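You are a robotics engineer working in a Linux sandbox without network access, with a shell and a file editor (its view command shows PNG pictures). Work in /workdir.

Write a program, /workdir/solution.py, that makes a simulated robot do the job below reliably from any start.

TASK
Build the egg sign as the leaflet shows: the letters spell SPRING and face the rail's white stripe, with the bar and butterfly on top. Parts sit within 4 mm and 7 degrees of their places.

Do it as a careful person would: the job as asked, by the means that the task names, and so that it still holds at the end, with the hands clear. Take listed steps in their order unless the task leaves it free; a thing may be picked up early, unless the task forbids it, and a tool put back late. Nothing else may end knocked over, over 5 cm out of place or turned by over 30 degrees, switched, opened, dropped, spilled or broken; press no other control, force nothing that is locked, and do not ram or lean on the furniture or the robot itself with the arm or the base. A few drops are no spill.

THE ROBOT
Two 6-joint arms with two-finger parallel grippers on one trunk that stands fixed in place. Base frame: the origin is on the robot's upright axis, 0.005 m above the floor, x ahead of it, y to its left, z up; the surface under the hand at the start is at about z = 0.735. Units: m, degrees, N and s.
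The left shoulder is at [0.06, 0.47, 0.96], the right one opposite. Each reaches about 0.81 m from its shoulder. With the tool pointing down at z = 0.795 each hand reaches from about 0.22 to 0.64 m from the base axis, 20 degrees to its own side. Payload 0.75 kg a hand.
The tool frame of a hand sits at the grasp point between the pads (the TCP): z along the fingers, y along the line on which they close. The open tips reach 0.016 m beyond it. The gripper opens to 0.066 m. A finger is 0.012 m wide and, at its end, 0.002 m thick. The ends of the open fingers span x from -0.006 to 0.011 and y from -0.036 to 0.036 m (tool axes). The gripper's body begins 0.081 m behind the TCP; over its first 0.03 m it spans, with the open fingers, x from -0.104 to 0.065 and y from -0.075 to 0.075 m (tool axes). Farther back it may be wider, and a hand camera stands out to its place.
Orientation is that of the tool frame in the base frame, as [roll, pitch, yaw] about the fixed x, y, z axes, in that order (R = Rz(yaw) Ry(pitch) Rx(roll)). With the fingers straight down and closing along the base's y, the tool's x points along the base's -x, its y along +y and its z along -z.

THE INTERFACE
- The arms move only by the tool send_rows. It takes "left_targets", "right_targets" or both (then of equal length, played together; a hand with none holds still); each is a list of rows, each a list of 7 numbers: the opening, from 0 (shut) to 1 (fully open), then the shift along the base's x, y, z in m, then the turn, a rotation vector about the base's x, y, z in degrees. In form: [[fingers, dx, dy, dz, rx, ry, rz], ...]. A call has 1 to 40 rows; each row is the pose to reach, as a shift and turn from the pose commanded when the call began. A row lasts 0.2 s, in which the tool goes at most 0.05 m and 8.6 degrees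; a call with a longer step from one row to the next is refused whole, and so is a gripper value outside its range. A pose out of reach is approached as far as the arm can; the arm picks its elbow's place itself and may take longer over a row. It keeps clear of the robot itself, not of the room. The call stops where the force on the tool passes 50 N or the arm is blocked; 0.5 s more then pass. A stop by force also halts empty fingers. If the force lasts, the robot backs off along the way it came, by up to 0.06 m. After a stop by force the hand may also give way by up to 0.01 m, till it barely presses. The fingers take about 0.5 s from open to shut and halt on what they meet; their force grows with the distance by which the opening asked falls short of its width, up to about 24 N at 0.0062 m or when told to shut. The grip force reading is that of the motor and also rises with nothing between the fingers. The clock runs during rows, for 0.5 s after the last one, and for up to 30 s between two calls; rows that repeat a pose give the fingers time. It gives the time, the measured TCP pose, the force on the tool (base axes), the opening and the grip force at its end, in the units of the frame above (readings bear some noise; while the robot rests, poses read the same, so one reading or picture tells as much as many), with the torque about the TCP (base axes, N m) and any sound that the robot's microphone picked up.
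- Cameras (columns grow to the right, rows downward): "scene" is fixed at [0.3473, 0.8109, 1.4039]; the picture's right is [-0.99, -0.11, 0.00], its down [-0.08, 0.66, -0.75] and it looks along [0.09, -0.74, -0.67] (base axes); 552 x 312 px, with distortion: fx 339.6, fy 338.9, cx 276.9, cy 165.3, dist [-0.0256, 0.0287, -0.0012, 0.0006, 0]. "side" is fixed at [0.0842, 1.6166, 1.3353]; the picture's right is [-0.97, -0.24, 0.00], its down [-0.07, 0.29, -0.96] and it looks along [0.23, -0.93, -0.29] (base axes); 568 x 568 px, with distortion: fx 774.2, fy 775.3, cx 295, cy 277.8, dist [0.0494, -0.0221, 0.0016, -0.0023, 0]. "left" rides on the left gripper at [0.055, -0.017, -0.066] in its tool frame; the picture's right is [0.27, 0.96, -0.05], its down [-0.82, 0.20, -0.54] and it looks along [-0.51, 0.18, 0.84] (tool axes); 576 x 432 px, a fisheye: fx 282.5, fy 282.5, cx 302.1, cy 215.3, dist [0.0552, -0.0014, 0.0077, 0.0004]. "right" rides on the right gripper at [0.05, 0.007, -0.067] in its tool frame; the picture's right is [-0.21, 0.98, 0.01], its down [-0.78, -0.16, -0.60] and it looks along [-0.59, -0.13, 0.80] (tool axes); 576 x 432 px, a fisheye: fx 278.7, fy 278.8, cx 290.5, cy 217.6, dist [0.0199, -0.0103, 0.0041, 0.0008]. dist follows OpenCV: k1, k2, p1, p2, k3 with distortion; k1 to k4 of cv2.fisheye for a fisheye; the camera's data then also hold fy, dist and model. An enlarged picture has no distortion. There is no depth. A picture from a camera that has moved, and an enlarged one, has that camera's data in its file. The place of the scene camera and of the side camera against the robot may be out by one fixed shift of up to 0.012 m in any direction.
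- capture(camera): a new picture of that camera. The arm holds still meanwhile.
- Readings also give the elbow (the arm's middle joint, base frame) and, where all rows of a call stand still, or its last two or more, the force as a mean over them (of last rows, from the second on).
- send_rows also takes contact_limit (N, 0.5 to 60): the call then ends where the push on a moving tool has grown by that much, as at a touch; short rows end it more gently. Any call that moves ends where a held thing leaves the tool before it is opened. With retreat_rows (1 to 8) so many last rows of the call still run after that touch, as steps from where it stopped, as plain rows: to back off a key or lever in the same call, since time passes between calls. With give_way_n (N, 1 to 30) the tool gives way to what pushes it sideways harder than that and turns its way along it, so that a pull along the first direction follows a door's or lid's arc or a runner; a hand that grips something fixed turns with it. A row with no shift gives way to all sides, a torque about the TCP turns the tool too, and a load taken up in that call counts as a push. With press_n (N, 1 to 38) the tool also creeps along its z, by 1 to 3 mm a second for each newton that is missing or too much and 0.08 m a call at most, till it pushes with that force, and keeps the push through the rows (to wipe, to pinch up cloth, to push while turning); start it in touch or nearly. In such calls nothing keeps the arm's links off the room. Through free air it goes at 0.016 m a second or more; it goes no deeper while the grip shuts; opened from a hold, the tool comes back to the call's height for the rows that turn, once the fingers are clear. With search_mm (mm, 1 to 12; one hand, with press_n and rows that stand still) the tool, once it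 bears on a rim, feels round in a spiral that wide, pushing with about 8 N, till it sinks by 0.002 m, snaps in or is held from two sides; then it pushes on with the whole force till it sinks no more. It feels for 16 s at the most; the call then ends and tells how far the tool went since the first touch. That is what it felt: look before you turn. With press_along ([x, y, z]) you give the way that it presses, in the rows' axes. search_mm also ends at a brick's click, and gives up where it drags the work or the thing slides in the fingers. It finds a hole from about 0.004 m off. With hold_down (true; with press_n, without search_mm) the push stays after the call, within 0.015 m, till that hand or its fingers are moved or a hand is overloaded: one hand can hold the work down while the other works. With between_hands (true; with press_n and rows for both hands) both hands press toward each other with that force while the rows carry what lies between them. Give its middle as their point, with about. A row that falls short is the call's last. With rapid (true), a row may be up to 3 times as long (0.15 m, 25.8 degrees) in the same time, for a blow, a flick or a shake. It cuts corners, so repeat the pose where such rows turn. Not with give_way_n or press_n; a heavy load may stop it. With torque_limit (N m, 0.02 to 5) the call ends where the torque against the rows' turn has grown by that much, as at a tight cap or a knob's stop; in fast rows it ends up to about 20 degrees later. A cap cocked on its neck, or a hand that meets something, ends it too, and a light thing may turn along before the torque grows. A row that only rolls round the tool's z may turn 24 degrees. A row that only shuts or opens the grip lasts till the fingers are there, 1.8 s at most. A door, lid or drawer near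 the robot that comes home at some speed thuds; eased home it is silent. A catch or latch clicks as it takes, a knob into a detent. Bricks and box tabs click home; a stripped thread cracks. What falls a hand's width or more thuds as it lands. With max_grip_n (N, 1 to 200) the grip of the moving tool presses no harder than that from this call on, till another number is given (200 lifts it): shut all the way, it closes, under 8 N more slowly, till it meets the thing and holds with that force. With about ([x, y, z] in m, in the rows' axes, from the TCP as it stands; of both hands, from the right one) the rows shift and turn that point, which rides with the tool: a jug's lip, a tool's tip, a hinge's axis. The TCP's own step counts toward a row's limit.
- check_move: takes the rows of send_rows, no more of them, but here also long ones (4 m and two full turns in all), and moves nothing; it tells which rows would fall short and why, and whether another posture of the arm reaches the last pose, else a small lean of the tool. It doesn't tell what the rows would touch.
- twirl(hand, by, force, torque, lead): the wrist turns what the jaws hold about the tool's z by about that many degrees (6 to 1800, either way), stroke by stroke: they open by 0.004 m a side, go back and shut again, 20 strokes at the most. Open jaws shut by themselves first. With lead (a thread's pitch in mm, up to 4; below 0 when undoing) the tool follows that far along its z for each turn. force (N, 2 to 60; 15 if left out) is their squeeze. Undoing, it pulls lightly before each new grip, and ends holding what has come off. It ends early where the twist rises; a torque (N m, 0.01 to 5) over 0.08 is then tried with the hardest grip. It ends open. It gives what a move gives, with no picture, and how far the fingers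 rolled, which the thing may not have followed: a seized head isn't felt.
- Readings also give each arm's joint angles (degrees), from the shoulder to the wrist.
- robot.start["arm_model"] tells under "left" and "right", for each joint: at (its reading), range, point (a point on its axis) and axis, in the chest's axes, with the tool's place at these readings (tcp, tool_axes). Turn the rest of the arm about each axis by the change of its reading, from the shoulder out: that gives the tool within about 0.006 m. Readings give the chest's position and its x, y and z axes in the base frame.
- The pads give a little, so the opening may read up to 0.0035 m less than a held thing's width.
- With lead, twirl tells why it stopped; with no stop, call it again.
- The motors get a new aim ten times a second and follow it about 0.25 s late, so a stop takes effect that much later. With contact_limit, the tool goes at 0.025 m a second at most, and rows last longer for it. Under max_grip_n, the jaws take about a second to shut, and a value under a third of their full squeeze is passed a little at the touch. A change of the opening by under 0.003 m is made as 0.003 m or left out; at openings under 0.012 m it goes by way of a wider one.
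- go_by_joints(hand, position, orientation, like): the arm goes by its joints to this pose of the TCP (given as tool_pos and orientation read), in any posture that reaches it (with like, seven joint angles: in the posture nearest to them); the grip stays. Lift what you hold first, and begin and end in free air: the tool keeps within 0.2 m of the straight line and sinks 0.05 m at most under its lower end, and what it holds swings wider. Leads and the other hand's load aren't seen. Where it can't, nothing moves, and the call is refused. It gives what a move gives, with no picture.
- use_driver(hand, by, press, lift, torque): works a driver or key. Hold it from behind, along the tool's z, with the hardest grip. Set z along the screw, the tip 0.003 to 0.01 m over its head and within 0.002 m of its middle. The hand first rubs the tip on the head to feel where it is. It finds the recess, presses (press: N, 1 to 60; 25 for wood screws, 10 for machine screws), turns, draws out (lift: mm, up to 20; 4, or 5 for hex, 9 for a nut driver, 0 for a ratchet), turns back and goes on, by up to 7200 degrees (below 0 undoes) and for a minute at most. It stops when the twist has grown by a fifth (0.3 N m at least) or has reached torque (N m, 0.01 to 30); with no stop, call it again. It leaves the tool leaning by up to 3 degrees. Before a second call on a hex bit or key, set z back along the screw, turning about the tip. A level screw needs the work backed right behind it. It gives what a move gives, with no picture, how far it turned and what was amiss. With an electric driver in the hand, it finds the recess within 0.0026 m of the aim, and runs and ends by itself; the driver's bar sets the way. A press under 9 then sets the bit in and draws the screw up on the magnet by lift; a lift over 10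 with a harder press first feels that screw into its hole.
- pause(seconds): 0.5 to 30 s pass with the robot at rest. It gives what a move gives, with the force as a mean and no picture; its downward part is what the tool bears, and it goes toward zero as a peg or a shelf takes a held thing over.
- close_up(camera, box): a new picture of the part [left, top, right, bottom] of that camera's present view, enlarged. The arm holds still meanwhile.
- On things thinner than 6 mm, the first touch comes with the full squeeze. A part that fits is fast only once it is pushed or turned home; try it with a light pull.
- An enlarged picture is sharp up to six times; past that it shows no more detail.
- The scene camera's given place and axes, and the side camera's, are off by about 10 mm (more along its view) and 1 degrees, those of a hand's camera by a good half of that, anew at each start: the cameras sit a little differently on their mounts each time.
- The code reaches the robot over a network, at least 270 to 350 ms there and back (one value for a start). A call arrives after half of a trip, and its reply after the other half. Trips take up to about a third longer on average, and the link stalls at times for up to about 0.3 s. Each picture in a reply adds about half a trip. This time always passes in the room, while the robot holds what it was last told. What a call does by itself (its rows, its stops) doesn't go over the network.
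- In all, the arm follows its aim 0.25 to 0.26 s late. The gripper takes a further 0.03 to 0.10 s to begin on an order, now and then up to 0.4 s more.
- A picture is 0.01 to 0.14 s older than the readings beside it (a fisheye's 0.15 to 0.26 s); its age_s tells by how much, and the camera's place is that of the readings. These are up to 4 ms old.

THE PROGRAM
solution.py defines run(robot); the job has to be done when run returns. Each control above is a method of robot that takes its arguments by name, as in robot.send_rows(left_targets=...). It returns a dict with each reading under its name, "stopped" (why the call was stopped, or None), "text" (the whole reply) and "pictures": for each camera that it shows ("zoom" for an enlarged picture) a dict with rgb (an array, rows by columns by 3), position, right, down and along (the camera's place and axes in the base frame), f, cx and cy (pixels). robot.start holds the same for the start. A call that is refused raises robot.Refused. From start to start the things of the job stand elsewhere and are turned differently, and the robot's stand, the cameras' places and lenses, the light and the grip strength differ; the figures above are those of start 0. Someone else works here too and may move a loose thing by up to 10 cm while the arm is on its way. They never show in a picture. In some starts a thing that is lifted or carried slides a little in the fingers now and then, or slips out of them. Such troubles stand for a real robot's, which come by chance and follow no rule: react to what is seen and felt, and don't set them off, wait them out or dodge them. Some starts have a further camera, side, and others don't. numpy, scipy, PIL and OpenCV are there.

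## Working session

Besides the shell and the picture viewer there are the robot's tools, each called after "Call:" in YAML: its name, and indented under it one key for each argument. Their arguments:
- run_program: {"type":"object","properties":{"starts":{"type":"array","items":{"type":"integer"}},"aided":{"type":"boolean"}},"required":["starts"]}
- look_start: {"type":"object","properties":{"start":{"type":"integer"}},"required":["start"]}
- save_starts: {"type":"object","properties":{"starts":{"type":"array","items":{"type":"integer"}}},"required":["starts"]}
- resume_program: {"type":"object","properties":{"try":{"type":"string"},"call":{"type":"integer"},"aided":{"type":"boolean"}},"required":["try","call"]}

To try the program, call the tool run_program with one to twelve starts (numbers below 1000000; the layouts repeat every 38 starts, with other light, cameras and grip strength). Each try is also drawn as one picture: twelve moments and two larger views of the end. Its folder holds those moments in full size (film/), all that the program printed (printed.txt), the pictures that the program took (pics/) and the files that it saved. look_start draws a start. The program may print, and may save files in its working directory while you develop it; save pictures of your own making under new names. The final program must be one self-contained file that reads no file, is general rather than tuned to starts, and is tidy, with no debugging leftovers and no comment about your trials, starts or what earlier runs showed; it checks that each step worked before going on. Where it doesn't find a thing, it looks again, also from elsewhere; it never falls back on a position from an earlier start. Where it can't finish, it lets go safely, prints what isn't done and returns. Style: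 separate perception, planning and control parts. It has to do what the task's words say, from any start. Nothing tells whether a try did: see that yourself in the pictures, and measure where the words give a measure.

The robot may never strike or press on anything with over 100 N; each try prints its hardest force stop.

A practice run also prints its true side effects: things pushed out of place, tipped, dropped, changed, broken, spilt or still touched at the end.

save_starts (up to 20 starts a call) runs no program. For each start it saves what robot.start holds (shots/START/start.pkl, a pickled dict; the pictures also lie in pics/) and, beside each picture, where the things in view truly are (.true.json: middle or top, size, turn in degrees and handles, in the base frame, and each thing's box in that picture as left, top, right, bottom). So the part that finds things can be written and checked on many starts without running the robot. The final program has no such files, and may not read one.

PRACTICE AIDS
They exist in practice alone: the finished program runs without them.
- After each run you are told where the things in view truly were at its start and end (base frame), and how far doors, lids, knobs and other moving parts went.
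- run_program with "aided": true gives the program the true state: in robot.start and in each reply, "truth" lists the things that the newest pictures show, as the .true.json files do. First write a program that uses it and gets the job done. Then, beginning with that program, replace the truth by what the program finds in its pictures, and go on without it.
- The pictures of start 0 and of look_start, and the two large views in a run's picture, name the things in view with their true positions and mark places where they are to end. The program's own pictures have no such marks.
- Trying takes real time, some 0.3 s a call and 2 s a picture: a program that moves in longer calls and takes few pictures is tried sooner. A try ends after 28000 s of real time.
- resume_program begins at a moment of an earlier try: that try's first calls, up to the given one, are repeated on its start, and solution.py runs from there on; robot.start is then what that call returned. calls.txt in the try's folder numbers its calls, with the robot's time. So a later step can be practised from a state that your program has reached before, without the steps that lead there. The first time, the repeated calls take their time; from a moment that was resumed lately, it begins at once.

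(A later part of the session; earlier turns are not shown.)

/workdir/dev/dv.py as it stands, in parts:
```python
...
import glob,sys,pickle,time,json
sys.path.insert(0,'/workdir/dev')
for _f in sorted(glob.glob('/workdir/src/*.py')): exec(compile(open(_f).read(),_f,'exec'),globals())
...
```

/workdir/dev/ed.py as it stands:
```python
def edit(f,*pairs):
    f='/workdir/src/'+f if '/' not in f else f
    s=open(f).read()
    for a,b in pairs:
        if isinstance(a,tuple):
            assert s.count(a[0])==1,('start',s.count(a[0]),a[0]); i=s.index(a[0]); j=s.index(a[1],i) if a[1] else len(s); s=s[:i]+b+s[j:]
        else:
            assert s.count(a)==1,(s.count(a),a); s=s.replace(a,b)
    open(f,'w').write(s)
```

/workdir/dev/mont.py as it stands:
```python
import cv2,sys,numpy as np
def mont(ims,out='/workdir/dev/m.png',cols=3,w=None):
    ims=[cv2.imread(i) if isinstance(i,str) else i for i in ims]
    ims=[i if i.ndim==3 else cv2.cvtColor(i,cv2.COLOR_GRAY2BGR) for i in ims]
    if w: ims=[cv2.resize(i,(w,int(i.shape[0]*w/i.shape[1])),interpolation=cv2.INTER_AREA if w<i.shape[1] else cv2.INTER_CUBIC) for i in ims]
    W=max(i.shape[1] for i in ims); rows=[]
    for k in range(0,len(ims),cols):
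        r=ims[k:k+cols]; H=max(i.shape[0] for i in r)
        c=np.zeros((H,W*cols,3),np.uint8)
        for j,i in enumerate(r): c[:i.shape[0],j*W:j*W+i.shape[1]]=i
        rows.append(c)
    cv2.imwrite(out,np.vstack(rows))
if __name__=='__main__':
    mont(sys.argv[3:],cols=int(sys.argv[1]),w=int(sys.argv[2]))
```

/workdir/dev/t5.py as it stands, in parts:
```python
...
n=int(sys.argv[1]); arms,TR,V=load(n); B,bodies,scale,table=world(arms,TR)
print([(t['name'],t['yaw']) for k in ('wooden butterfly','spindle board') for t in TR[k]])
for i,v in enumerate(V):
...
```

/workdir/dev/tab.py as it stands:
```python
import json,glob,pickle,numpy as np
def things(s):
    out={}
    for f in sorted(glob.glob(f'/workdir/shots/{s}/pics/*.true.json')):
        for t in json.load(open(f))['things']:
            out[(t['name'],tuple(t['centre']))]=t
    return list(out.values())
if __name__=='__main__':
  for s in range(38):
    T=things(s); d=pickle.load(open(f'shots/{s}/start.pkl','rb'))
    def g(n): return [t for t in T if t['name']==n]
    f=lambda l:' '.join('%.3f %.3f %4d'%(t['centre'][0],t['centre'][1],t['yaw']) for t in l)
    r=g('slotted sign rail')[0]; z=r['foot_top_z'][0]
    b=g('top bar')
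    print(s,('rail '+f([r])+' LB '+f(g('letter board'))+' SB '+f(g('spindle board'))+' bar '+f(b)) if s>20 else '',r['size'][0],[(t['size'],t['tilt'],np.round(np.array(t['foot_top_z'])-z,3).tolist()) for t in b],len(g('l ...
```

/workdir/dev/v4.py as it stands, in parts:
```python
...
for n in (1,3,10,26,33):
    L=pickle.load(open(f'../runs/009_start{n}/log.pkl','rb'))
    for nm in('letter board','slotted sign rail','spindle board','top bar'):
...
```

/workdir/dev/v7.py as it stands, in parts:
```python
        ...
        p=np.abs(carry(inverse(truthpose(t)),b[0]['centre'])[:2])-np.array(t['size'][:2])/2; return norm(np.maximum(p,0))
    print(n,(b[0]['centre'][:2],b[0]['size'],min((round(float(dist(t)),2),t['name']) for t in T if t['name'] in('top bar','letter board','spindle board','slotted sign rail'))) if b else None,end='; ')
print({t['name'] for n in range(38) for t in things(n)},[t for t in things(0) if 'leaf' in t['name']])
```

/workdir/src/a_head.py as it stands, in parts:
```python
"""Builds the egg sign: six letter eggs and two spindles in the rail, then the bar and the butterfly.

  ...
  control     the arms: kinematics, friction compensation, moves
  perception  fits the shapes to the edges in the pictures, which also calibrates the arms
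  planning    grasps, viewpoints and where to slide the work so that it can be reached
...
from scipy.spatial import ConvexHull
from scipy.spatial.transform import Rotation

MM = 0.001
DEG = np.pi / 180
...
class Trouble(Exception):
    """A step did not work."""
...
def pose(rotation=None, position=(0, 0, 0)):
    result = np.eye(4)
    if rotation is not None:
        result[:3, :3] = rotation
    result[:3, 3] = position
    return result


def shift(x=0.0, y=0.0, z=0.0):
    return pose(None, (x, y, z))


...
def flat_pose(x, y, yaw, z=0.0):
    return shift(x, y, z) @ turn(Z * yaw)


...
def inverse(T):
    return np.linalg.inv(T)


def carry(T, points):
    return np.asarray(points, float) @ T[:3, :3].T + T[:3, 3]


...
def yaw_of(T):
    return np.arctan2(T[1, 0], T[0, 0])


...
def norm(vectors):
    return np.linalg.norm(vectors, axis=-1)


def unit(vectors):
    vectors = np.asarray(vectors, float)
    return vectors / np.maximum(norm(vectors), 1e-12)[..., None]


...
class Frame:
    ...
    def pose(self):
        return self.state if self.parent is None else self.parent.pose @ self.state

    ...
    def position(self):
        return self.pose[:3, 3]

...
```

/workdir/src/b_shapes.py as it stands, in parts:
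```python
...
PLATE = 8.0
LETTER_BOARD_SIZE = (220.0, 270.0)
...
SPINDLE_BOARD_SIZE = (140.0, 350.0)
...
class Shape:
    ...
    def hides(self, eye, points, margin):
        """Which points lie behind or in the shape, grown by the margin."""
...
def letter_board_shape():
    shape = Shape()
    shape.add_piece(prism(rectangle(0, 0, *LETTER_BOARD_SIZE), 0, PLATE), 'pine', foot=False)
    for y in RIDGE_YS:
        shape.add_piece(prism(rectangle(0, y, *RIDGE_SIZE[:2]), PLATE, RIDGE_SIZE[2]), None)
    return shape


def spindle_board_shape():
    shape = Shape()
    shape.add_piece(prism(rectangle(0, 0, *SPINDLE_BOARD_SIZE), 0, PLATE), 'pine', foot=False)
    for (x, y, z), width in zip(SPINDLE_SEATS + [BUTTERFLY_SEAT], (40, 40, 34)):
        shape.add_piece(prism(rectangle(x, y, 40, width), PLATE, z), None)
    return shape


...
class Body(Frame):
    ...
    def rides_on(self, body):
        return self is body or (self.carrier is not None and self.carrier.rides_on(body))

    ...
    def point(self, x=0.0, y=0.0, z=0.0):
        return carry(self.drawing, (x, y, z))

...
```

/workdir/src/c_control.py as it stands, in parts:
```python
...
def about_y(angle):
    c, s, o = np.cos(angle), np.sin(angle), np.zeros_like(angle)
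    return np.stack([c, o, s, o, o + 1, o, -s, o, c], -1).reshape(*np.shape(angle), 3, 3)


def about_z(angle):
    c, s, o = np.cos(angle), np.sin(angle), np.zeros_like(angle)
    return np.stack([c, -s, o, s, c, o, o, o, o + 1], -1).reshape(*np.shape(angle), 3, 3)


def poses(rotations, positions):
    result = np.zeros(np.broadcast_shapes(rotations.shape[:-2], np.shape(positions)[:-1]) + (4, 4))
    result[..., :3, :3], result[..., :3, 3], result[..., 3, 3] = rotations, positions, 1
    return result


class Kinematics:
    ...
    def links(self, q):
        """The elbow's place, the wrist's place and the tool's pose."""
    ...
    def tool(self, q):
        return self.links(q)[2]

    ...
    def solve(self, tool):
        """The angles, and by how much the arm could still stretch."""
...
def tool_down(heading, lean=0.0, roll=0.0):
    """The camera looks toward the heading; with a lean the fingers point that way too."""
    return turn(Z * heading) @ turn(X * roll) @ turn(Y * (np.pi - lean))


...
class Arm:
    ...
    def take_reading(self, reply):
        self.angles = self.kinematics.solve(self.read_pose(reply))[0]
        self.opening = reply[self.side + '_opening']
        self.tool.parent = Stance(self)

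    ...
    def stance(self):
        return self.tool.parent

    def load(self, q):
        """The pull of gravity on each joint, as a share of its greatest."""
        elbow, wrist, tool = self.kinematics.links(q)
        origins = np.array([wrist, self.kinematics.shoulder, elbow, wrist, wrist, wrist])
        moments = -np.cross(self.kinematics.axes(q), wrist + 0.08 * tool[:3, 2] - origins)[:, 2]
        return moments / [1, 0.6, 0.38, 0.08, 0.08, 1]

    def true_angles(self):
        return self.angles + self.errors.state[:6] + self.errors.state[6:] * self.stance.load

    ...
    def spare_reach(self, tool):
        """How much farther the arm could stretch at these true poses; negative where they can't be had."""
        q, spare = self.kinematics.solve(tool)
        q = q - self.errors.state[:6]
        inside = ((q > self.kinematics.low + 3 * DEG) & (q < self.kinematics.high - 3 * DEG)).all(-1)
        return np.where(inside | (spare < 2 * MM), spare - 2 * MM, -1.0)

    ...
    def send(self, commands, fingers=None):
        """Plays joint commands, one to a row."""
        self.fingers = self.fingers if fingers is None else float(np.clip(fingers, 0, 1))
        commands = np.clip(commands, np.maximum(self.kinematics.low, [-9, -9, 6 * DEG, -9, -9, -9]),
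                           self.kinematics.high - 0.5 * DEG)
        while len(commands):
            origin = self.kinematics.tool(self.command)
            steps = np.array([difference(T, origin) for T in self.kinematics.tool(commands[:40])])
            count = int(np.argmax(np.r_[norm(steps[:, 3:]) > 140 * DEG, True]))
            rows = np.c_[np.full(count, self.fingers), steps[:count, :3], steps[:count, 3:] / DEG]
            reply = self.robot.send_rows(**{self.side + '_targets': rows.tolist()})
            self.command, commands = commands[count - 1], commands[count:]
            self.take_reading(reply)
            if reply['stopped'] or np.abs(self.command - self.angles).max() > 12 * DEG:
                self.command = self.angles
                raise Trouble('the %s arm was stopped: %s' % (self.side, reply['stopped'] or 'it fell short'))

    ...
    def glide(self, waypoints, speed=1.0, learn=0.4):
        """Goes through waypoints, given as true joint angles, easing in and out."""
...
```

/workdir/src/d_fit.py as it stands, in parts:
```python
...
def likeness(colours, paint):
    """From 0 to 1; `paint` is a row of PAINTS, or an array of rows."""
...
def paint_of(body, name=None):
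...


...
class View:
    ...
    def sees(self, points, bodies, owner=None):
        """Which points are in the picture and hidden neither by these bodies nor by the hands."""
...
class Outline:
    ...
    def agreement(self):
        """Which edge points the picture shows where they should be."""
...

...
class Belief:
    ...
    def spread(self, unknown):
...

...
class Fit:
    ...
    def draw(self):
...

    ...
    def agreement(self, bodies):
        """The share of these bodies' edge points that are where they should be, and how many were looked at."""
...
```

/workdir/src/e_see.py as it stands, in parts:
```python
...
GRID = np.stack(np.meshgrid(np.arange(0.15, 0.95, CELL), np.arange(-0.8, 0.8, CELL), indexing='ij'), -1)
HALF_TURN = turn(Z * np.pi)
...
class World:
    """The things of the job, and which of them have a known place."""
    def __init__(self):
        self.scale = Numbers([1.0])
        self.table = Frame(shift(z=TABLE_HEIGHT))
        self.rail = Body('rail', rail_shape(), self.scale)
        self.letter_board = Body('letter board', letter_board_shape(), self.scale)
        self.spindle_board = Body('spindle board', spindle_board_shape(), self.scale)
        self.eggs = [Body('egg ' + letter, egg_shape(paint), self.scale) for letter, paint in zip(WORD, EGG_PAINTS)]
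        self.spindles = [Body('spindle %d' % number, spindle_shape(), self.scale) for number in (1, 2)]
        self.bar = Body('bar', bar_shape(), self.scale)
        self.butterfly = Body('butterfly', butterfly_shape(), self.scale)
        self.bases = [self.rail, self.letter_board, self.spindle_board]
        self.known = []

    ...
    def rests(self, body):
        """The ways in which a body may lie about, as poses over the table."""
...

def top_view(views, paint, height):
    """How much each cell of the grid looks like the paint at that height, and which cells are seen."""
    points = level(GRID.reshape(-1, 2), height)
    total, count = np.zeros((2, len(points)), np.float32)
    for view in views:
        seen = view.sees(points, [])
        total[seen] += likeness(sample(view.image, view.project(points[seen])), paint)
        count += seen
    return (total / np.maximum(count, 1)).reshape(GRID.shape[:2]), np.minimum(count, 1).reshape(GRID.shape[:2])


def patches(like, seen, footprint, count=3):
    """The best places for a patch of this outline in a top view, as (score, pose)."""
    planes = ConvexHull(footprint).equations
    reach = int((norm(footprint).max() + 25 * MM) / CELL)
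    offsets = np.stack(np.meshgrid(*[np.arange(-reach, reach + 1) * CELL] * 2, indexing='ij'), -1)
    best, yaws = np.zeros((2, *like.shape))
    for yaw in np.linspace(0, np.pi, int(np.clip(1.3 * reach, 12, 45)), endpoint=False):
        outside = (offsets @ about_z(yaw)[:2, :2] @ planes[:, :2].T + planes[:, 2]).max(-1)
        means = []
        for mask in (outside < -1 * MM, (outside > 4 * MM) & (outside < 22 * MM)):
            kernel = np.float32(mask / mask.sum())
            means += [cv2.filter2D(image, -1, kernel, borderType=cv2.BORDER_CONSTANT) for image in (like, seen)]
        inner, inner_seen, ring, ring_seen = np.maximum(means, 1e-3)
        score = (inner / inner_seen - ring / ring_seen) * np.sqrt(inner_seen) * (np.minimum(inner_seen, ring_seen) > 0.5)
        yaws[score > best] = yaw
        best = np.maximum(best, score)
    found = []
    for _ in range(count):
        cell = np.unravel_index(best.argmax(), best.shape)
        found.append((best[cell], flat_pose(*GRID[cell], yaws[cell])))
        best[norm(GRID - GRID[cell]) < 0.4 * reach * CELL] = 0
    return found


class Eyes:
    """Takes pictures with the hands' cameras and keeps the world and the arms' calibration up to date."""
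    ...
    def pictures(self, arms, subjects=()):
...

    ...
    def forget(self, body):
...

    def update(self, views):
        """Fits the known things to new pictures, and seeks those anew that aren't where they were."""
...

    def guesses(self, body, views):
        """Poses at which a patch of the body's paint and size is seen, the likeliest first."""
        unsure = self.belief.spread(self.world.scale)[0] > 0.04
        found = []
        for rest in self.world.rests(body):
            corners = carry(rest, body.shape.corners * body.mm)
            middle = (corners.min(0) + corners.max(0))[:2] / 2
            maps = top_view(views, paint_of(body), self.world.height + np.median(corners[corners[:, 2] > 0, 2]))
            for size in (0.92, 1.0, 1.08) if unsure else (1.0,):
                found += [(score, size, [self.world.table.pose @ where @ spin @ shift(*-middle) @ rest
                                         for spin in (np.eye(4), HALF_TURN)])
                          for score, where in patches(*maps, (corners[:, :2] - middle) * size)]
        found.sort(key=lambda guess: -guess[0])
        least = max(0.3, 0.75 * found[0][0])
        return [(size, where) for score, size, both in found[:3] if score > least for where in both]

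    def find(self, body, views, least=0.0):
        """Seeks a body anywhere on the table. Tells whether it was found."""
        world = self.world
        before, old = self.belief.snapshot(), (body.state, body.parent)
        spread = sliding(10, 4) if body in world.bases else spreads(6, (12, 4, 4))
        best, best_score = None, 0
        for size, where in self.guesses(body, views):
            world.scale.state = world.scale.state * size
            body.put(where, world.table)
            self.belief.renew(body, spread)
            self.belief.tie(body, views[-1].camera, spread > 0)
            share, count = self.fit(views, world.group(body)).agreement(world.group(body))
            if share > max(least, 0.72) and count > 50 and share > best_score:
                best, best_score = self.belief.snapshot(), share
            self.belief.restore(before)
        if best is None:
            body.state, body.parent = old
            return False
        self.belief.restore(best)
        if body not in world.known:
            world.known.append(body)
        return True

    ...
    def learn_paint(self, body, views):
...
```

```bash
cd /workdir; cat > src/f_room.py <<'E'


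# ====================================================================== planning: room, routes and viewpoints

# Balls that cover the hand, as (x, y, z, radius) in millimetres; a finger's y counts from its pad.
FINGER_BALLS = np.array([(1, 2, 13, 3), (6.5, 2, 13, 3), (-1, 4.5, 4, 5), (6.5, 4.5, 4, 5), (-4, 7, -7, 7), (7, 7, -7, 7),
                         (-7, 10, -20, 10), (9, 10, -20, 10), (-12, 16, -38, 15), (14, 16, -38, 15),
                         (-13, 18, -62, 19), (14, 18, -62, 19)])
PALM_BALLS = np.array([(0, -52, -101, 26), (0, 52, -101, 26), (0, 0, -110, 38), (42, 0, -104, 25), (-50, 0, -106, 25),
                       (-83, 0, -108, 24), (0, 0, -155, 45), (0, 0, -205, 48)])
CLUTTER_HEIGHT = 0.29
AMPLE = 0.05


def hand_balls(arm, opening):
    finger = FINGER_BALLS * MM + (0, opening / 2, 0, 0)
    return np.vstack([finger, finger * (1, -1, 1, 1), PALM_BALLS * MM,
                      np.r_[carry(arm.mount.state, (0, 0, -12 * MM)), 18 * MM]])


def part_balls(part, in_hand):
    low, high = part.shape.corners.min(0), part.shape.corners.max(0)
    radius = (high - low).min() / 2
    axes = [np.linspace(a + radius, b - radius, int((b - a - 2 * radius) / 22 + 1.9)) for a, b in zip(low, high)]
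    return np.insert(carry(in_hand, box(*axes) * part.mm), 3, radius * part.mm, axis=1)


def arm_balls(arm, tools, balls):
    """The centres, (pose, ball, 3), and the radii of the hand's balls and the forearm's."""
    elbow, wrist, _ = arm.kinematics.links(arm.kinematics.solve(tools)[0])
    hand = balls[:, :3] @ np.swapaxes(tools[:, :3, :3], 1, 2) + tools[:, None, :3, 3]
    forearm = wrist[:, None] + (elbow - wrist)[:, None] * np.array([0.25, 0.5, 0.75, 1.0])[:, None]
    return np.concatenate([hand, forearm], 1), np.r_[balls[:, 3], np.full(4, 0.045)]


def gaps(centres, radii, bodies):
    """For each pose, the least gap between its balls and the bodies; no more than AMPLE."""
    least = np.full(centres.shape[:2], AMPLE)
    for body in bodies:
        local = carry(inverse(body.drawing), centres)
        corners = body.shape.corners
        boxed = norm(local - np.clip(local, corners.min(0), corners.max(0))) * body.mm
        near = np.nonzero(boxed - radii < least)
        distance = body.shape.clearance(local[near]) * body.mm
        distance = np.where(distance > 0, np.maximum(distance, boxed[near]), distance)
        least[near] = np.minimum(least[near], distance - radii[near[1]])
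    return least.min(1)


def beyond(planes, points):
    return (points[..., :2] @ planes[:, :2].T + planes[:, 2]).max(-1)


class Room:
    """Tells how much room a hand has. Only the space over the work and toward the robot is known to be
    free; elsewhere other things may stand, so the hands stay high."""

    def __init__(self, world, arms):
        self.world, self.arms = world, arms
        self.desk = self.free = None

    def mark_out(self):
        """Notes the part of the table that the work covers, which is certain to bear."""
        corners = np.vstack([body.corners[:, :2] for body in self.world.known])
        shoulders = [arm.kinematics.shoulder[:2] + (-0.2, 0.15 * arm.sign) for arm in self.arms]
        self.desk = ConvexHull(np.vstack([body.corners[:, :2] for body in self.world.bases])).equations
        self.free = ConvexHull(np.vstack([corners, shoulders])).equations

    def clutter_gaps(self, centres, radii):
        above = centres[..., 2] - radii - self.world.height - CLUTTER_HEIGHT
        inside = -AMPLE if self.free is None else 0.08 - beyond(self.free, centres) - radii
        return np.minimum(np.maximum(above, inside).min(1), AMPLE)

    def table_gaps(self, centres, radii):
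        return (centres[..., 2] - radii).min(1) - self.world.height

    def balls(self, arm):
        balls = hand_balls(arm, arm.opening)
        return balls if arm.held is None else np.vstack([balls, part_balls(arm.held, arm.held.state)])

    def arm_gaps(self, centres, radii, other, tools):
        """The gaps to the other arm at any of these poses, less a margin."""
        theirs, their_radii = arm_balls(other, np.array(tools), self.balls(other))
        big = their_radii > 6 * MM
        theirs, their_radii = theirs[:, big].reshape(-1, 3), np.tile(their_radii[big], len(theirs))
        ours = centres[:, radii > 6 * MM]
        distances = cdist(ours.reshape(-1, 3), theirs) - their_radii
        return (distances.min(1).reshape(ours.shape[:2]) - radii[radii > 6 * MM]).min(1) - 0.03

    def clearance(self, arm, tools, other_tools=()):
        centres, radii = arm_balls(arm, tools, self.balls(arm))
        bodies = [body for body in self.world.known if body is not arm.held]
        clutter = self.clutter_gaps(centres, radii)
        return np.min([gaps(centres, radii, bodies), self.table_gaps(centres, radii),
                       np.where(clutter > 0, 0.02 + clutter, 0.02 + 0.2 * clutter),
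                       self.arm_gaps(centres, radii, arm.other, [arm.other.tool.pose, *other_tools])], axis=0)

    def route(self, arm, goal):
        """Joint waypoints to a pose, raised at the shoulder as far as is needed, and how much room they lack."""
        start, end = arm.true_angles(), arm.kinematics.solve(goal)[0]
        ends = self.clearance(arm, arm.kinematics.tool(np.array([start, end])))
        best = None
        for first, last in sorted(itertools.product((0, 6, 14, 26), repeat=2), key=sum):
            points = np.array([start, start, end, end])
            points[1:3, 1] -= np.array([first, last]) * DEG
            path = np.vstack([np.linspace(a, b, int(np.abs(b - a) @ [1, 1, 1, 0.4, 0.4, 0.3] / (2.5 * DEG)) + 2)
                              for a, b in zip(points, points[1:])])
            tools = arm.kinematics.tool(path)
            away = norm(tools[:, None, :3, 3] - tools[[0, -1], :3, 3])
            needed = np.minimum((ends - 2 * MM + 0.2 * np.maximum(away - 0.03, 0)).min(1), 0.025)
            lack = max((needed - self.clearance(arm, tools)).max(), 0)
            if best is None or lack < best[1] - 1 * MM:
                best = points[1:], lack
            if best[1] <= 1 * MM:
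                break
        return best

    def viewpoint(self, arm, points, cost, other_tools=(), distances=(0.2, 0.27, 0.35, 0.45, 0.58)):
        """A pose from which the hand's camera sees the points; cost(sights, distances) rates the lines of sight."""
        target = points.mean(0)
        bearing, dip, distance, ahead, aside = np.array(list(itertools.product(
            np.arange(-180, 180, 12) * DEG, np.array([22, 32, 45, 60, 78]) * DEG, distances,
            np.array([10, 42]) * DEG, np.array([-35, 0, 35]) * DEG))).T
        eye = arm.mount.state[:3, 3]
        through_gap = ahead > 30 * DEG
        aside = np.where(through_gap, np.where(aside == 0, -eye[1] / 0.1, np.nan), aside)
        in_tool = unit(np.c_[-np.sin(ahead), np.tan(aside), np.cos(ahead)])
        with np.errstate(invalid='ignore'):
            slope = np.arccos(np.sin(dip) / np.cos(aside))
        heading = bearing - np.arctan2(in_tool[:, 1], np.cos(aside) * np.sin(slope))
        sights = np.c_[np.cos(dip) * np.cos(bearing), np.cos(dip) * np.sin(bearing), -np.sin(dip)]
        rotations = about_z(heading) @ about_y(np.pi - (slope - ahead))
        tools = poses(rotations, target - sights * distance[:, None] - rotations @ eye)
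        some = np.flatnonzero(np.isfinite(slope))
        some = some[arm.spare_reach(tools[some]) > 0.015]
        travel = np.abs(arm.kinematics.solve(tools[some])[0] - arm.true_angles()).max(1)
        costs = cost(sights[some], distance[some]) + 0.15 * travel + 0.1 * through_gap[some]
        blockers = self.world.known + arm.other.stance.bodies
        best, best_cost = None, np.inf
        for batch in np.array_split(np.argsort(costs), len(some) // 40 + 1):
            if not len(batch) or costs[batch[0]] > best_cost:
                break
            for k, room in zip(batch, self.clearance(arm, tools[some[batch]], other_tools)):
                if room > 0.025 and costs[k] < best_cost:
                    total = costs[k] + 4 * self.hidden_share(carry(tools[some[k]], eye), points, blockers)
                    if total < best_cost:
                        best, best_cost = tools[some[k]], total
        return best

    @staticmethod
    def hidden_share(eye, points, bodies):
        """The share of the points that are hidden by bodies other than those in which they lie."""
        hidden = np.zeros(len(points), bool)
        for body in bodies:
            back = inverse(body.drawing)
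            local = carry(back, points)
            hidden |= body.shape.hides(carry(back, eye), local, 1.0) & (body.shape.clearance(local) > 1.5)
        return hidden.mean()
E
sed -i 's/^from scipy.spatial.transform/from scipy.spatial.distance import cdist\nfrom scipy.spatial.transform/' src/a_head.py
cat > src/h_task.py <<'E'


# ====================================================================== task

# Where a hand looks over the table, for the left one: x, y, height over the table, heading and lean in degrees.
LOOKOUTS = [(0.30, 0.30, 0.40, 0, 4), (0.33, 0.10, 0.38, -15, 10), (0.48, 0.42, 0.37, -80, 8), (0.43, 0.12, 0.37, 70, 3)]
MORE_LOOKOUTS = [(0.42, 0.35, 0.42, 0, 18), (0.42, 0.08, 0.42, -10, 18), (0.32, 0.55, 0.40, 0, 8),
                 (0.26, 0.15, 0.38, 0, -8)]
PARKING = (0.26, 0.46, 0.38, 0, 0)


class Builder:
    def __init__(self, robot):
        self.arms = left, right = [Arm(robot, side) for side in ('left', 'right')]
        left.other, right.other = right, left
        self.world = World()
        self.eyes = Eyes(robot, self.arms, self.world)
        self.room = Room(self.world, self.arms)

    # ---- getting about

    def lookout(self, arm, x, y, height, heading, lean):
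        return shift(x, y * arm.sign, self.world.height + height) @ tool_down(heading * arm.sign * DEG, lean * DEG)

    def park(self, arm):
        goal = self.lookout(arm, *PARKING)
        if norm(goal[:3, 3] - arm.tool.position) > 0.05:
            arm.glide(self.room.route(arm, goal)[0])

    def travel(self, arm, goal):
        waypoints, lack = self.room.route(arm, goal)
        if lack > 3 * MM and arm.other.held is None:
            self.park(arm.other)
            waypoints, lack = self.room.route(arm, goal)
        arm.glide(waypoints)

    # ---- the survey

    def survey(self):
        world, eyes = self.world, self.eyes
        stock = {world.letter_board: (world.eggs, EGG_SEATS),
                 world.spindle_board: (world.spindles + [world.butterfly], SPINDLE_SEATS + [BUTTERFLY_SEAT])}
        wanted = world.bases + world.eggs + world.spindles + [world.butterfly, world.bar]
        for arm in sorted(self.arms, key=lambda arm: -abs(arm.tool.position[1])):
            self.park(arm)
        views = []
        for lookouts in (LOOKOUTS, MORE_LOOKOUTS):
            for arm in self.arms:
                for lookout in lookouts:
                    self.travel(arm, self.lookout(arm, *lookout))
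                    views += eyes.pictures([arm])
                    eyes.update(views[-1:])
                    for base in world.bases:
                        if base not in world.known:
                            eyes.find(base, views[-1:])
                if arm is self.arms[0]:
                    self.park(arm)
            for board, (parts, places) in stock.items():
                if board in world.known and parts[0] not in world.known:
                    eyes.stock(board, parts, places, views)
            for body in world.known:
                eyes.learn_paint(body, views)
            world.bar.paints = world.rail.paints
            if world.bar not in world.known:
                eyes.find(world.bar, views)
            if all(body in world.known for body in wanted):
                self.room.mark_out()
                return
        raise Trouble('not found: ' + ', '.join(body.name for body in wanted if body not in world.known))
E
cat > dev/rec.py <<'E'
# dev: recording / replaying robot, comparison with truth
from dv import *
import dv,traceback,zlib
class Recorder:
    def __init__(s,robot): s.r=robot; s.start=robot.start; s.Refused=robot.Refused; s.log=[('start',{},robot.start)]; s.truth={}; s.note(robot.start); s.n=0; s.last=robot.start
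    def note(s,o):
        by={}
        for t in o.get('truth') or []: by.setdefault(t['name'],[]).append(t)
        s.truth.update(by)
    def __getattr__(s,name):
        def f(**k):
            o=getattr(s.r,name)(**k); s.log.append((name,k,o)); s.note(o); s.n+=1
            if 'clock' in o: s.last=o
            return o
        return f
    def save(s): pickle.dump(s.log,open('rec.pkl','wb'))
class Replay:
    Refused=RuntimeError
    def __init__(s,f): s.log=pickle.load(open(f,'rb')); s.start=s.log[0][2]; s.i=1
    def reading(s):
        while s.i<len(s.log) and s.log[s.i][0]=='send_rows': s.i+=1
        return [l[2] for l in s.log[:s.i] if 'clock' in l[2]][-1]
    def capture(s,camera,box=None):
        s.reading(); s.i+=1; return s.log[s.i-1][2]
    close_up=capture
def replay_arms():
    def send(self,commands,fingers=None): self.take_reading(self.robot.r.reading()); self.command=self.angles
    dv.Arm.send=send; dv.Room.route=lambda s,arm,goal:([arm.kinematics.solve(goal)[0]],0)
TN={'rail':'slotted sign rail','letter board':'letter board','spindle board':'spindle board','bar':'top bar','butterfly':'wooden butterfly'}
def tname(b): return TN.get(b.name) or ('letter egg' if b.name.startswith('egg') else 'beaded spindle')
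def versus(b,truth):
    c=b.point(*(b.shape.corners.min(0)+b.shape.corners.max(0))/2); T=truth.get(tname(b))
    if not T: return None
    t=min(T,key=lambda t:norm(c-t['centre'])); per=360 if b.name[:3] in('rai','egg') or 'board' in b.name else 180
    return (c-t['centre'])/MM,0 if tname(b)=='beaded spindle' else (yaw_of(b.pose)/DEG-t['yaw']+per/2)%per-per/2,t
def report(w,truth,bodies=None):
    out=[]
    for b in bodies or w.bases+[w.bar]:
        v=versus(b,truth) if b in w.known else None
        out.append(b.name[:3]+(' %.0f,%.0f,%.0f/%.0f'%(*v[0],v[1]) if v else ' -')+(' tilt %.0f/%.0f'%(np.arccos(abs(b.pose[2,2]))/DEG,v[2]['tilt']) if v and b is w.bar else ''))
    return ' | '.join(out)
E
cat > solution.py <<'E'
import sys; sys.path.insert(0,'/workdir/dev')
from rec import *
def run(robot):
    r=Recorder(robot); b=Builder(r); t=time.time()
    try: b.survey()
    except Trouble as e: print(e)
    except Exception: traceback.print_exc()
    r.save(); print(report(b.world,r.truth),round(time.time()-t),round(time.process_time()))
E
cd dev; cat > t6.py <<'E'
from rec import *
class Sim:
    def __init__(s,st): s.start=st
st=pickle.load(open('../shots/3/start.pkl','rb')); b=Builder(Sim(st))
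for a in b.arms:
    for l in LOOKOUTS+MORE_LOOKOUTS+[PARKING]:
        g=b.lookout(a,*l); t=time.time(); r=b.room.route(a,g); print(a.side,l,a.spare_reach(g).round(3),(a.kinematics.solve(g)[0]/DEG).round(),round(r[1],3),round(time.time()-t,2))
for n in (1,3,10,26,33):
    L=pickle.load(open(f'../runs/009_start{n}/log.pkl','rb')); st=pickle.load(open(f'../shots/{n}/start.pkl','rb')); R=Sim(st); b=Builder(R); T={}; views=[]; w=b.world
    for t in things(n): T.setdefault(t['name'],[]).append(t)
    for l in L:
        if l['tag']!='survey': continue
        for a in b.arms: a.take_reading(l['read'])
        a=b.arms[l['cam']=='right']; R.capture=lambda camera:{'pictures':{camera:l['pic']}}; t=time.time()
        views+=b.eyes.pictures([a]); lost=b.eyes.update(views[-1:])
        for base in w.bases:
            if base not in w.known: b.eyes.find(base,views[-1:])
        print(n,l['cam'],report(w,T),w.scale.state,[x.name for x in lost],round(time.time()-t,1))
    print(b.eyes.stock(w.letter_board,w.eggs,EGG_SEATS,views),b.eyes.stock(w.spindle_board,w.spindles+[w.butterfly],SPINDLE_SEATS+[BUTTERFLY_SEAT],views))
    for x in w.known: b.eyes.learn_paint(x,views)
    w.bar.paints=w.rail.paints; t=time.time(); print(b.eyes.find(w.bar,views),report(w,T),time.time()-t)
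E
export OMP_NUM_THREADS=1; python t6.py
```

```text
left (0.3, 0.3, 0.4, 0, 4) 0.135 [-37.  -2.  79.   2. 100. -36.] 0 0.0
left (0.33, 0.1, 0.38, -15, 10) 0.047 [-57.  28.  46.   7.  98. -40.] 0 0.0
left (0.48, 0.42, 0.37, -80, 8) 0.065 [ -3.  24.  54.  -8. 100.  75.] 0 0.0
left (0.43, 0.12, 0.37, 70, 3) -0.015 [ -44.   56.    0.    3.  125. -113.] 0 0.0
left (0.42, 0.35, 0.42, 0, 18) 0.102 [-22.   6.  68.   7.  89. -21.] 0 0.0
left (0.42, 0.08, 0.42, -10, 18) -0.014 [-52.  51.   0.  13. 114. -35.] 0 0.0
left (0.32, 0.55, 0.4, 0, 8) 0.157 [19. -9. 85. -3. 96. 19.] 0 0.0
left (0.26, 0.15, 0.38, 0, -8) 0.076 [-55.  19.  59.  -7. 107. -56.] 0 0.0
left (0.26, 0.46, 0.38, 0, 0) 0.196 [ -3. -18.  95.   0. 102.  -3.] 0.0 0.0
right (0.3, 0.3, 0.4, 0, 4) 0.135 [ 37.  -2.  78.  -2. 100.  36.] 0 0.0
right (0.33, 0.1, 0.38, -15, 10) 0.047 [57. 28. 46. -7. 98. 40.] 0 0.0
right (0.48, 0.42, 0.37, -80, 8) 0.065 [  3.  24.  54.   8. 100. -75.] 0 0.0
right (0.43, 0.12, 0.37, 70, 3) -0.015 [ 44.  56.   0.  -3. 125. 113.] 0 0.0
right (0.42, 0.35, 0.42, 0, 18) 0.102 [22.  6. 68. -7. 89. 21.] 0 0.0
right (0.42, 0.08, 0.42, -10, 18) -0.014 [ 52.  51.   0. -13. 114.  35.] 0 0.0
right (0.32, 0.55, 0.4, 0, 8) 0.157 [-19.  -9.  85.   3.  96. -19.] 0.001 0.0
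right (0.26, 0.15, 0.38, 0, -8) 0.076 [ 55.  19.  59.   7. 107.  56.] 0 0.0
right (0.26, 0.46, 0.38, 0, 0) 0.196 [  3. -18.  95.  -0. 102.   3.] 0 0.0
1 right rai -22,14,1/4 | let -5,11,1/-176 | spi - | bar - [1.021] [] 3.1
1 right rai -3,-4,0/-0 | let -5,-2,1/180 | spi - | bar - [1.023] [] 0.8
1 right rai -2,-1,-1/0 | let -3,-1,-0/180 | spi - | bar - [1.028] [] 0.8
1 right rai -2,-1,-1/0 | let -3,-1,-0/180 | spi - | bar - [1.029] [] 0.7
1 left rai -3,-0,-1/0 | let -3,-0,-0/-180 | spi - | bar - [1.029] [] 0.9
1 left rai -2,0,-2/0 | let -2,-0,-1/180 | spi - | bar - [1.031] [] 0.8
1 left rai -2,1,-3/0 | let -2,0,-2/-180 | spi - | bar - [1.032] [] 0.7
1 left rai -2,1,-3/0 | let -2,0,-2/-180 | spi - | bar - [1.032] [] 0.8
True False
True rai -2,1,-2/0 | let -1,0,-2/0 | spi - | bar 20,-344,-14/-22 tilt 2/0 2.5339317321777344
3 right rai -39,2,7/6 | let -5,12,8/-174 | spi - | bar - [0.996] [] 3.0
3 right rai -16,7,7/2 | let -9,12,7/-178 | spi - | bar - [1.003] [] 0.7
3 right rai -14,13,3/2 | let -4,13,3/-178 | spi - | bar - [1.02] [] 0.7
3 right rai -14,13,3/2 | let -3,14,3/-178 | spi - | bar - [1.02] [] 0.6
3 left rai -4,6,3/1 | let -1,7,3/-179 | spi - | bar - [1.019] [] 0.9
3 left rai -4,6,3/1 | let -1,7,4/-179 | spi - | bar - [1.018] [] 0.7
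3 left rai -3,5,3/1 | let -1,6,4/-179 | spi - | bar - [1.019] [] 0.8
3 left rai -3,5,3/1 | let -1,6,4/-179 | spi -5,3,4/-180 | bar - [1.019] [] 0.7
True True
True rai -2,5,3/1 | let -1,7,4/1 | spi -5,3,4/0 | bar -5,3,3/1 tilt 88/90 2.520602226257324
10 right rai 10,-13,-10/-8 | let - | spi - | bar - [0.923] [] 3.1
10 right rai 11,-25,-5/-3 | let - | spi - | bar - [0.914] [] 1.3
10 right rai 14,-19,-3/-2 | let - | spi - | bar - [0.918] [] 1.5
10 right rai 14,-19,-3/-2 | let - | spi - | bar - [0.918] [] 1.4
10 left rai 8,-6,-3/-1 | let - | spi - | bar - [0.924] [] 1.3
10 left rai 4,-3,-1/-0 | let - | spi - | bar - [0.923] [] 1.2
10 left rai 3,-1,-1/-0 | let - | spi - | bar - [0.924] [] 1.2
10 left rai 3,-1,-1/-0 | let - | spi 3,-2,-2/180 | bar - [0.924] [] 1.3
False True
True rai 3,-2,-1/-0 | let - | spi 4,-2,-2/-0 | bar 33,-340,-11/14 tilt 4/0 2.4591355323791504
26 right rai - | let - | spi - | bar - [1.] [] 5.2
26 right rai 13,-2,-10/-1 | let - | spi - | bar - [0.983] [] 2.8
26 right rai -7,20,-11/1 | let - | spi - | bar - [0.964] [] 1.3
26 right rai -7,19,-9/1 | let - | spi - | bar - [0.964] [] 1.3
26 left rai -7,16,-8/1 | let - | spi - | bar - [0.961] [] 1.3
26 left rai -5,1,-1/-0 | let - | spi -6,1,-1/-180 | bar - [0.941] [] 1.4
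26 left rai -3,1,-2/-0 | let - | spi -2,1,-2/-180 | bar - [0.943] [] 0.6
26 left rai -3,1,-2/-0 | let - | spi -2,1,-2/-180 | bar - [0.943] [] 0.6
False True
True rai -1,-0,-2/-1 | let - | spi -6,2,-2/0 | bar 1,1,-1/-0 tilt 7/0 2.269087553024292
33 right rai - | let - | spi - | bar - [1.] [] 5.1
33 right rai -16,-23,9/1 | let - | spi - | bar - [0.996] [] 2.9
33 right rai -16,-20,8/1 | let - | spi - | bar - [1.022] [] 1.2
33 right rai -16,-20,8/1 | let - | spi - | bar - [1.022] [] 1.3
33 left rai -18,5,11/-1 | let - | spi - | bar - [1.018] [] 2.0
33 left rai -22,-3,10/-1 | let - | spi - | bar - [1.031] [] 1.3
33 left rai -14,-5,6/-1 | let - | spi - | bar - [1.048] [] 1.4
33 left rai -9,-11,3/-1 | let - | spi - | bar - [1.06] [] 1.3
False False
True rai 2,-3,2/-0 | let - | spi - | bar -221,-316,-2/-6 tilt 1/0 2.2784039974212646
```

```bash
cd /workdir/dev; cat > t7.py <<'E'
from rec import *
class Sim:
    def __init__(s,st): s.start=st
ims=[]
for n,k in ((10,0),(33,1),(1,4),(33,7)):
    L=[l for l in pickle.load(open(f'../runs/009_start{n}/log.pkl','rb')) if l['tag']=='survey']; st=pickle.load(open(f'../shots/{n}/start.pkl','rb')); R=Sim(st); b=Builder(R); w=b.world; l=L[k]
    for a in b.arms: a.take_reading(l['read'])
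    a=b.arms[l['cam']=='right']; R.capture=lambda camera:{'pictures':{camera:l['pic']}}
    v,=b.eyes.pictures([a]); body=w.letter_board if k<4 else w.spindle_board
    fit0=b.eyes.fit; D=[]
    def fit(views,bodies):
        f=fit0(views,bodies); print(n,f.agreement(bodies),w.scale.state); D.append(draw(v,bodies)); return f
    b.eyes.fit=fit; m=top_view([v],PAINTS['pine'],.745); print([round(s,2) for s,_ in patches(*m,body.shape.corners[:,:2]*MM)])
    b.eyes.find(body,[v]); ims+=[D[0] if D else draw(v,[]),(likeness(v.image,PAINTS['pine'])*255).astype(np.uint8)]
mont(ims,cols=4,w=480)
E
python t7.py
```

```text
[np.float64(0.61), np.float64(0.48), np.float64(0.31)]
10 (np.float64(0.9148936170212766), 47) [0.945]
10 (np.float64(0.9130434782608695), 46) [0.945]
10 (np.float64(0.9361702127659575), 47) [0.959]
10 (np.float64(0.9361702127659575), 47) [0.959]
10 (np.float64(0.7209302325581395), 43) [1.065]
10 (np.float64(0.7380952380952381), 42) [1.065]
[np.float64(0.52), np.float64(0.39), np.float64(0.33)]
33 (np.float64(0.9523809523809523), 21) [1.077]
33 (np.float64(0.9047619047619048), 21) [1.076]
33 (np.float64(0.65), 20) [0.937]
33 (np.float64(0.7), 20) [0.886]
33 (np.float64(0.6190476190476191), 21) [0.976]
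33 (np.float64(0.5652173913043478), 23) [0.975]
[np.float64(0.52), np.float64(0.5), np.float64(0.49)]
1 (np.float64(0.3793103448275862), 29) [1.08]
1 (np.float64(0.32432432432432434), 37) [1.078]
1 (np.float64(0.06666666666666667), 30) [0.993]
1 (np.float64(0.05714285714285714), 35) [0.992]
1 (np.float64(0.07407407407407407), 27) [0.905]
1 (np.float64(0.11764705882352941), 34) [0.906]
[np.float64(0.49), np.float64(0.36), np.float64(0.28)]
33 (np.float64(1.0), 28) [1.09]
33 (np.float64(0.9444444444444444), 36) [1.09]
33 (np.float64(1.0), 26) [0.977]
33 (np.float64(1.0), 36) [0.992]
33 (np.float64(0.9642857142857143), 28) [0.95]
33 (np.float64(1.0), 35) [0.952]
```

View /workdir/dev/m.png

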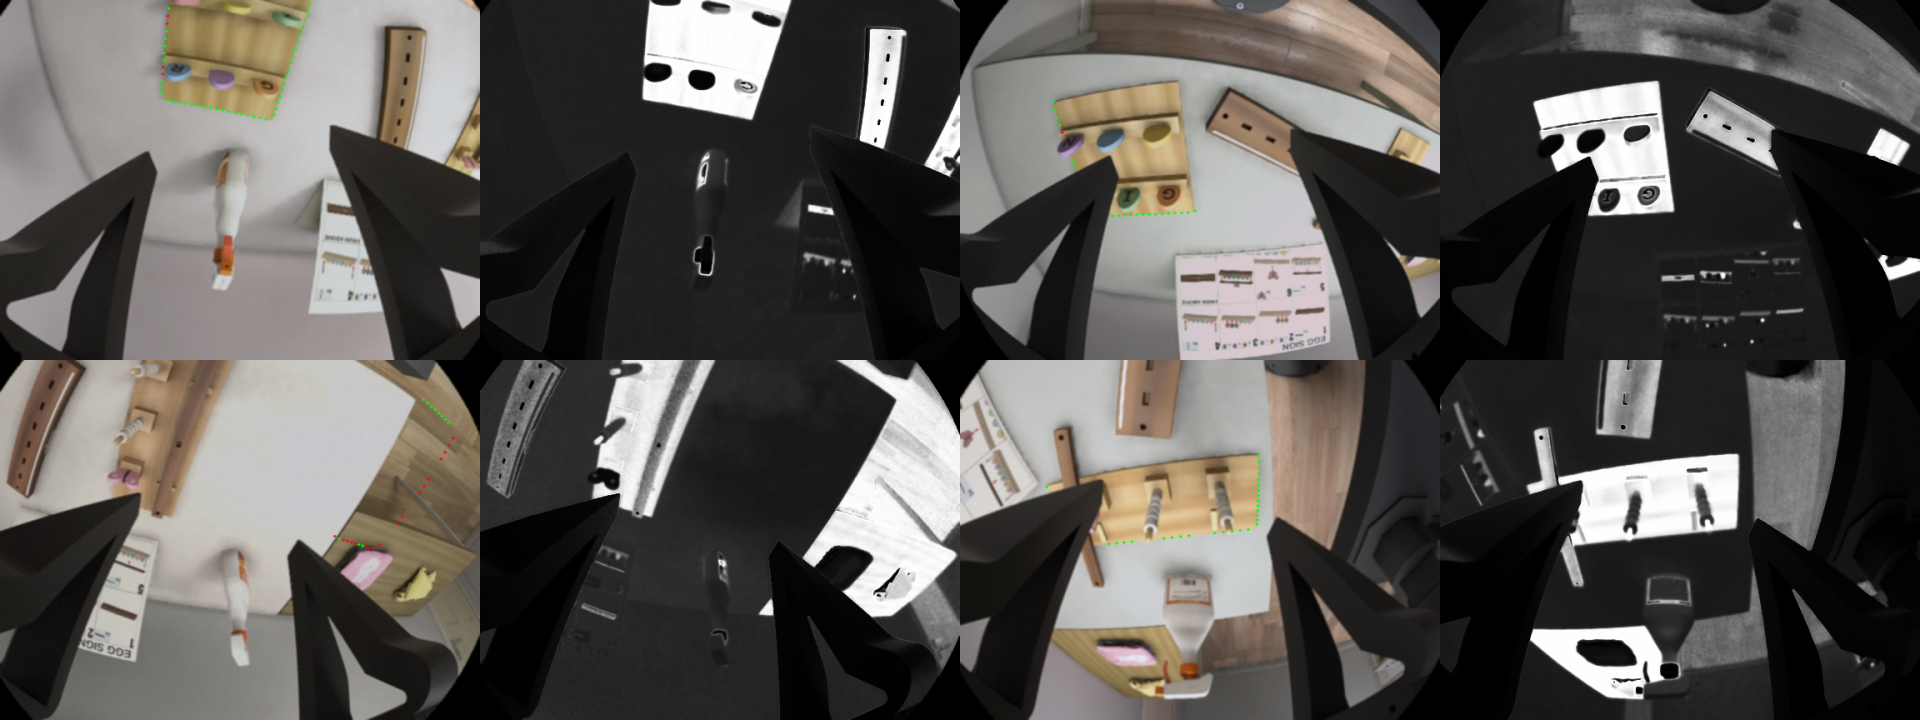

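```bash
cd /workdir/dev; python - <<'E'
from ed import edit
edit('b_shapes.py',("*LETTER_BOARD_SIZE), 0, PLATE), 'pine', foot=False)","*LETTER_BOARD_SIZE), 0, PLATE), 'pine')"),("*SPINDLE_BOARD_SIZE), 0, PLATE), 'pine', foot=False)","*SPINDLE_BOARD_SIZE), 0, PLATE), 'pine')"))
edit('e_see.py',("def top_view(views, paint, height):","def top_view(views, paint, height, others):"),("view.sees(points, [])","view.sees(points, others)"),
(("    def guesses(self","    def find(self"),'''    def guesses(self, body, views):
        """Sizes and poses at which a patch of the body's paint and outline is seen, the likeliest first."""
        world = self.world
        sizes = (0.92, 1.0, 1.08) if self.belief.spread(world.scale)[0] > 0.04 else (1.0,)
        others = [other for other in world.known if not other.rides_on(body)]
        found = []
        for rest in world.rests(body):
            corners = carry(rest, body.shape.corners * body.mm)
            middle = (corners.min(0) + corners.max(0))[:2] / 2
            top = carry(rest, body.shape.pieces[0][3] * body.mm)[:, 2].max()
            maps = top_view(views, paint_of(body), world.height + top, others)
            for score, size, where in patches(*maps, corners[:, :2] - middle, sizes):
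                found += [(score, size, world.table.pose @ where @ spin @ shift(*-middle) @ rest)
                          for spin in (np.eye(4), HALF_TURN)]
        found.sort(key=lambda guess: -guess[0])
        return [(size, where) for score, size, where in found[:8] if score > max(0.25, 0.7 * found[0][0])]

'''),
("def patches(like, seen, footprint, count=3):","def patches(like, seen, footprint, sizes):"),
("as (score, pose)","as (score, size, pose)"),
("(norm(footprint).max() + 25 * MM)","(norm(footprint).max() * max(sizes) + 25 * MM)"),
("""    best, yaws = np.zeros((2, *like.shape))
    for yaw in np.linspace(0, np.pi, int(np.clip(1.3 * reach, 12, 45)), endpoint=False):
        outside = (offsets @ about_z(yaw)[:2, :2] @ planes[:, :2].T + planes[:, 2]).max(-1)""","""    best, best_size, best_yaw = np.zeros((3, *like.shape))
    for size, yaw in itertools.product(sizes, np.linspace(0, np.pi, int(np.clip(1.3 * reach, 12, 45)), endpoint=False)):
        outside = (offsets @ about_z(yaw)[:2, :2] @ planes[:, :2].T + size * planes[:, 2]).max(-1)"""),
("        yaws[score > best] = yaw\n","        best_size[score > best], best_yaw[score > best] = size, yaw\n"),
("for _ in range(count):","for _ in range(4):"),
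("(best[cell], flat_pose(*GRID[cell], yaws[cell]))","(best[cell], best_size[cell], flat_pose(*GRID[cell], best_yaw[cell]))"),
("and count > 50 and share > best_score","and count > 40 and share > best_score"))
edit('h_task.py',("(0.43, 0.12, 0.37, 70, 3)","(0.42, 0.17, 0.35, 70, 0)"),("(0.42, 0.08, 0.42, -10, 18)","(0.40, 0.12, 0.39, -15, 20)"))
s=open('t6.py').read(); i=s.index('for a in b.arms:\n    for l in LOOK'); j=s.index('for n in (1,3'); s=s[:i]+s[j:]
s=s.replace("        print(n,l['cam'],report","        if len(views) in(2,6): print(n,l['cam'],report")
open('t6.py','w').write(s)
E
export OMP_NUM_THREADS=1; python t6.py
```

```text
1 right rai -1,-2,-1/-0 | let -4,-2,-1/180 | spi - | bar - [1.03] [] 1.4
1 left rai -1,0,-4/0 | let -2,-1,-3/-180 | spi -1,1,-3/180 | bar - [1.035] [] 0.0
True True
True rai -1,0,-3/0 | let -1,-0,-3/0 | spi -1,2,-3/-0 | bar -2,1,-2/-0 tilt 1/0 3.8423118591308594
3 right rai -15,9,6/2 | let -7,13,6/-178 | spi - | bar - [1.01] [] 0.7
3 left rai -4,5,3/1 | let -1,7,4/-179 | spi -8,3,4/-180 | bar - [1.018] [] 0.1
True True
True rai -2,5,3/1 | let -0,6,4/1 | spi -5,4,4/0 | bar -7,3,5/1 tilt 88/90 3.5909247398376465
10 right rai 17,-12,-5/-2 | let 8,-12,-6/179 | spi - | bar - [0.937] [] 0.7
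10 left rai 6,-3,-1/-0 | let 5,-4,-2/-180 | spi 6,-2,-2/-180 | bar - [0.932] [] 0.1
True True
True rai 5,-2,-1/-0 | let 5,-3,-2/0 | spi 5,-1,-2/0 | bar 5,-0,-1/-0 tilt 2/0 4.154572486877441
26 right rai 2,9,-10/-1 | let 4,0,-9/0 | spi 3,14,-9/-179 | bar - [0.971] [] 1.4
26 left rai -2,1,-0/-1 | let -2,2,0/-0 | spi -1,1,-0/180 | bar - [0.943] [] 0.0
True True
True rai -1,1,-1/-1 | let -2,1,-0/-0 | spi -1,2,-1/-0 | bar 1,2,-1/-0 tilt 7/0 3.6934120655059814
33 right rai - | let -41,-11,-2/-89 | spi - | bar - [0.878] [] 1.7
33 left rai - | let -52,-1,2/-88 | spi - | bar - [0.871] [] 1.4
False False
False rai - | let -51,-8,4/91 | spi - | bar - 3.10693097114563
```

```bash
cd /workdir/dev; python - <<'E'
from ed import edit
edit('h_task.py',("""                    for base in world.bases:
                        if base not in world.known:
                            eyes.find(base, views[-1:])
""","""                    if world.rail not in world.known:
                        eyes.find(world.rail, views[-1:])
"""),
("""                if board in world.known and parts[0] not in world.known:
                    eyes.stock(board, parts, places, views)
""","""                if board not in world.known and eyes.find(board, views) and not eyes.stock(board, parts, places, views):
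                    eyes.forget(board)
"""))
E
cat > ../solution.py <<'E'
import sys; sys.path.insert(0,'/workdir/dev')
from rec import *
def run(robot):
    r=Recorder(robot); b=Builder(r); t=time.time(); w=b.world
    try:
        b.survey(); print(report(b.world,r.truth),round(time.time()-t),round(time.process_time()))
        a=b.arms[1]; pts=np.array([e.point(z=25) for e in w.eggs]); n=w.letter_board.pose[:3,1]
        g=b.room.viewpoint(a,pts,lambda s,d:2*(1-abs(s@n))+d); b.travel(a,g); b.eyes.update(b.eyes.pictures([a],[np.vstack([e.corners for e in w.eggs])]))
        a=b.arms[0]; pts=carry(w.bar.drawing,[(x,0,0) for x in(-156,-80,0,80,156)]); n=w.bar.pose[:3,2]
        g=b.room.viewpoint(a,pts,lambda s,d:2*(1-abs(s@n))+3*d); b.travel(a,g); b.eyes.update(b.eyes.pictures([a],[pts[2:3]]))
    except Trouble as e: print(e)
    except Exception: traceback.print_exc()
    r.save(); print(report(b.world,r.truth),round(time.time()-t),round(time.process_time()))
E
```

```text
(no output)
```

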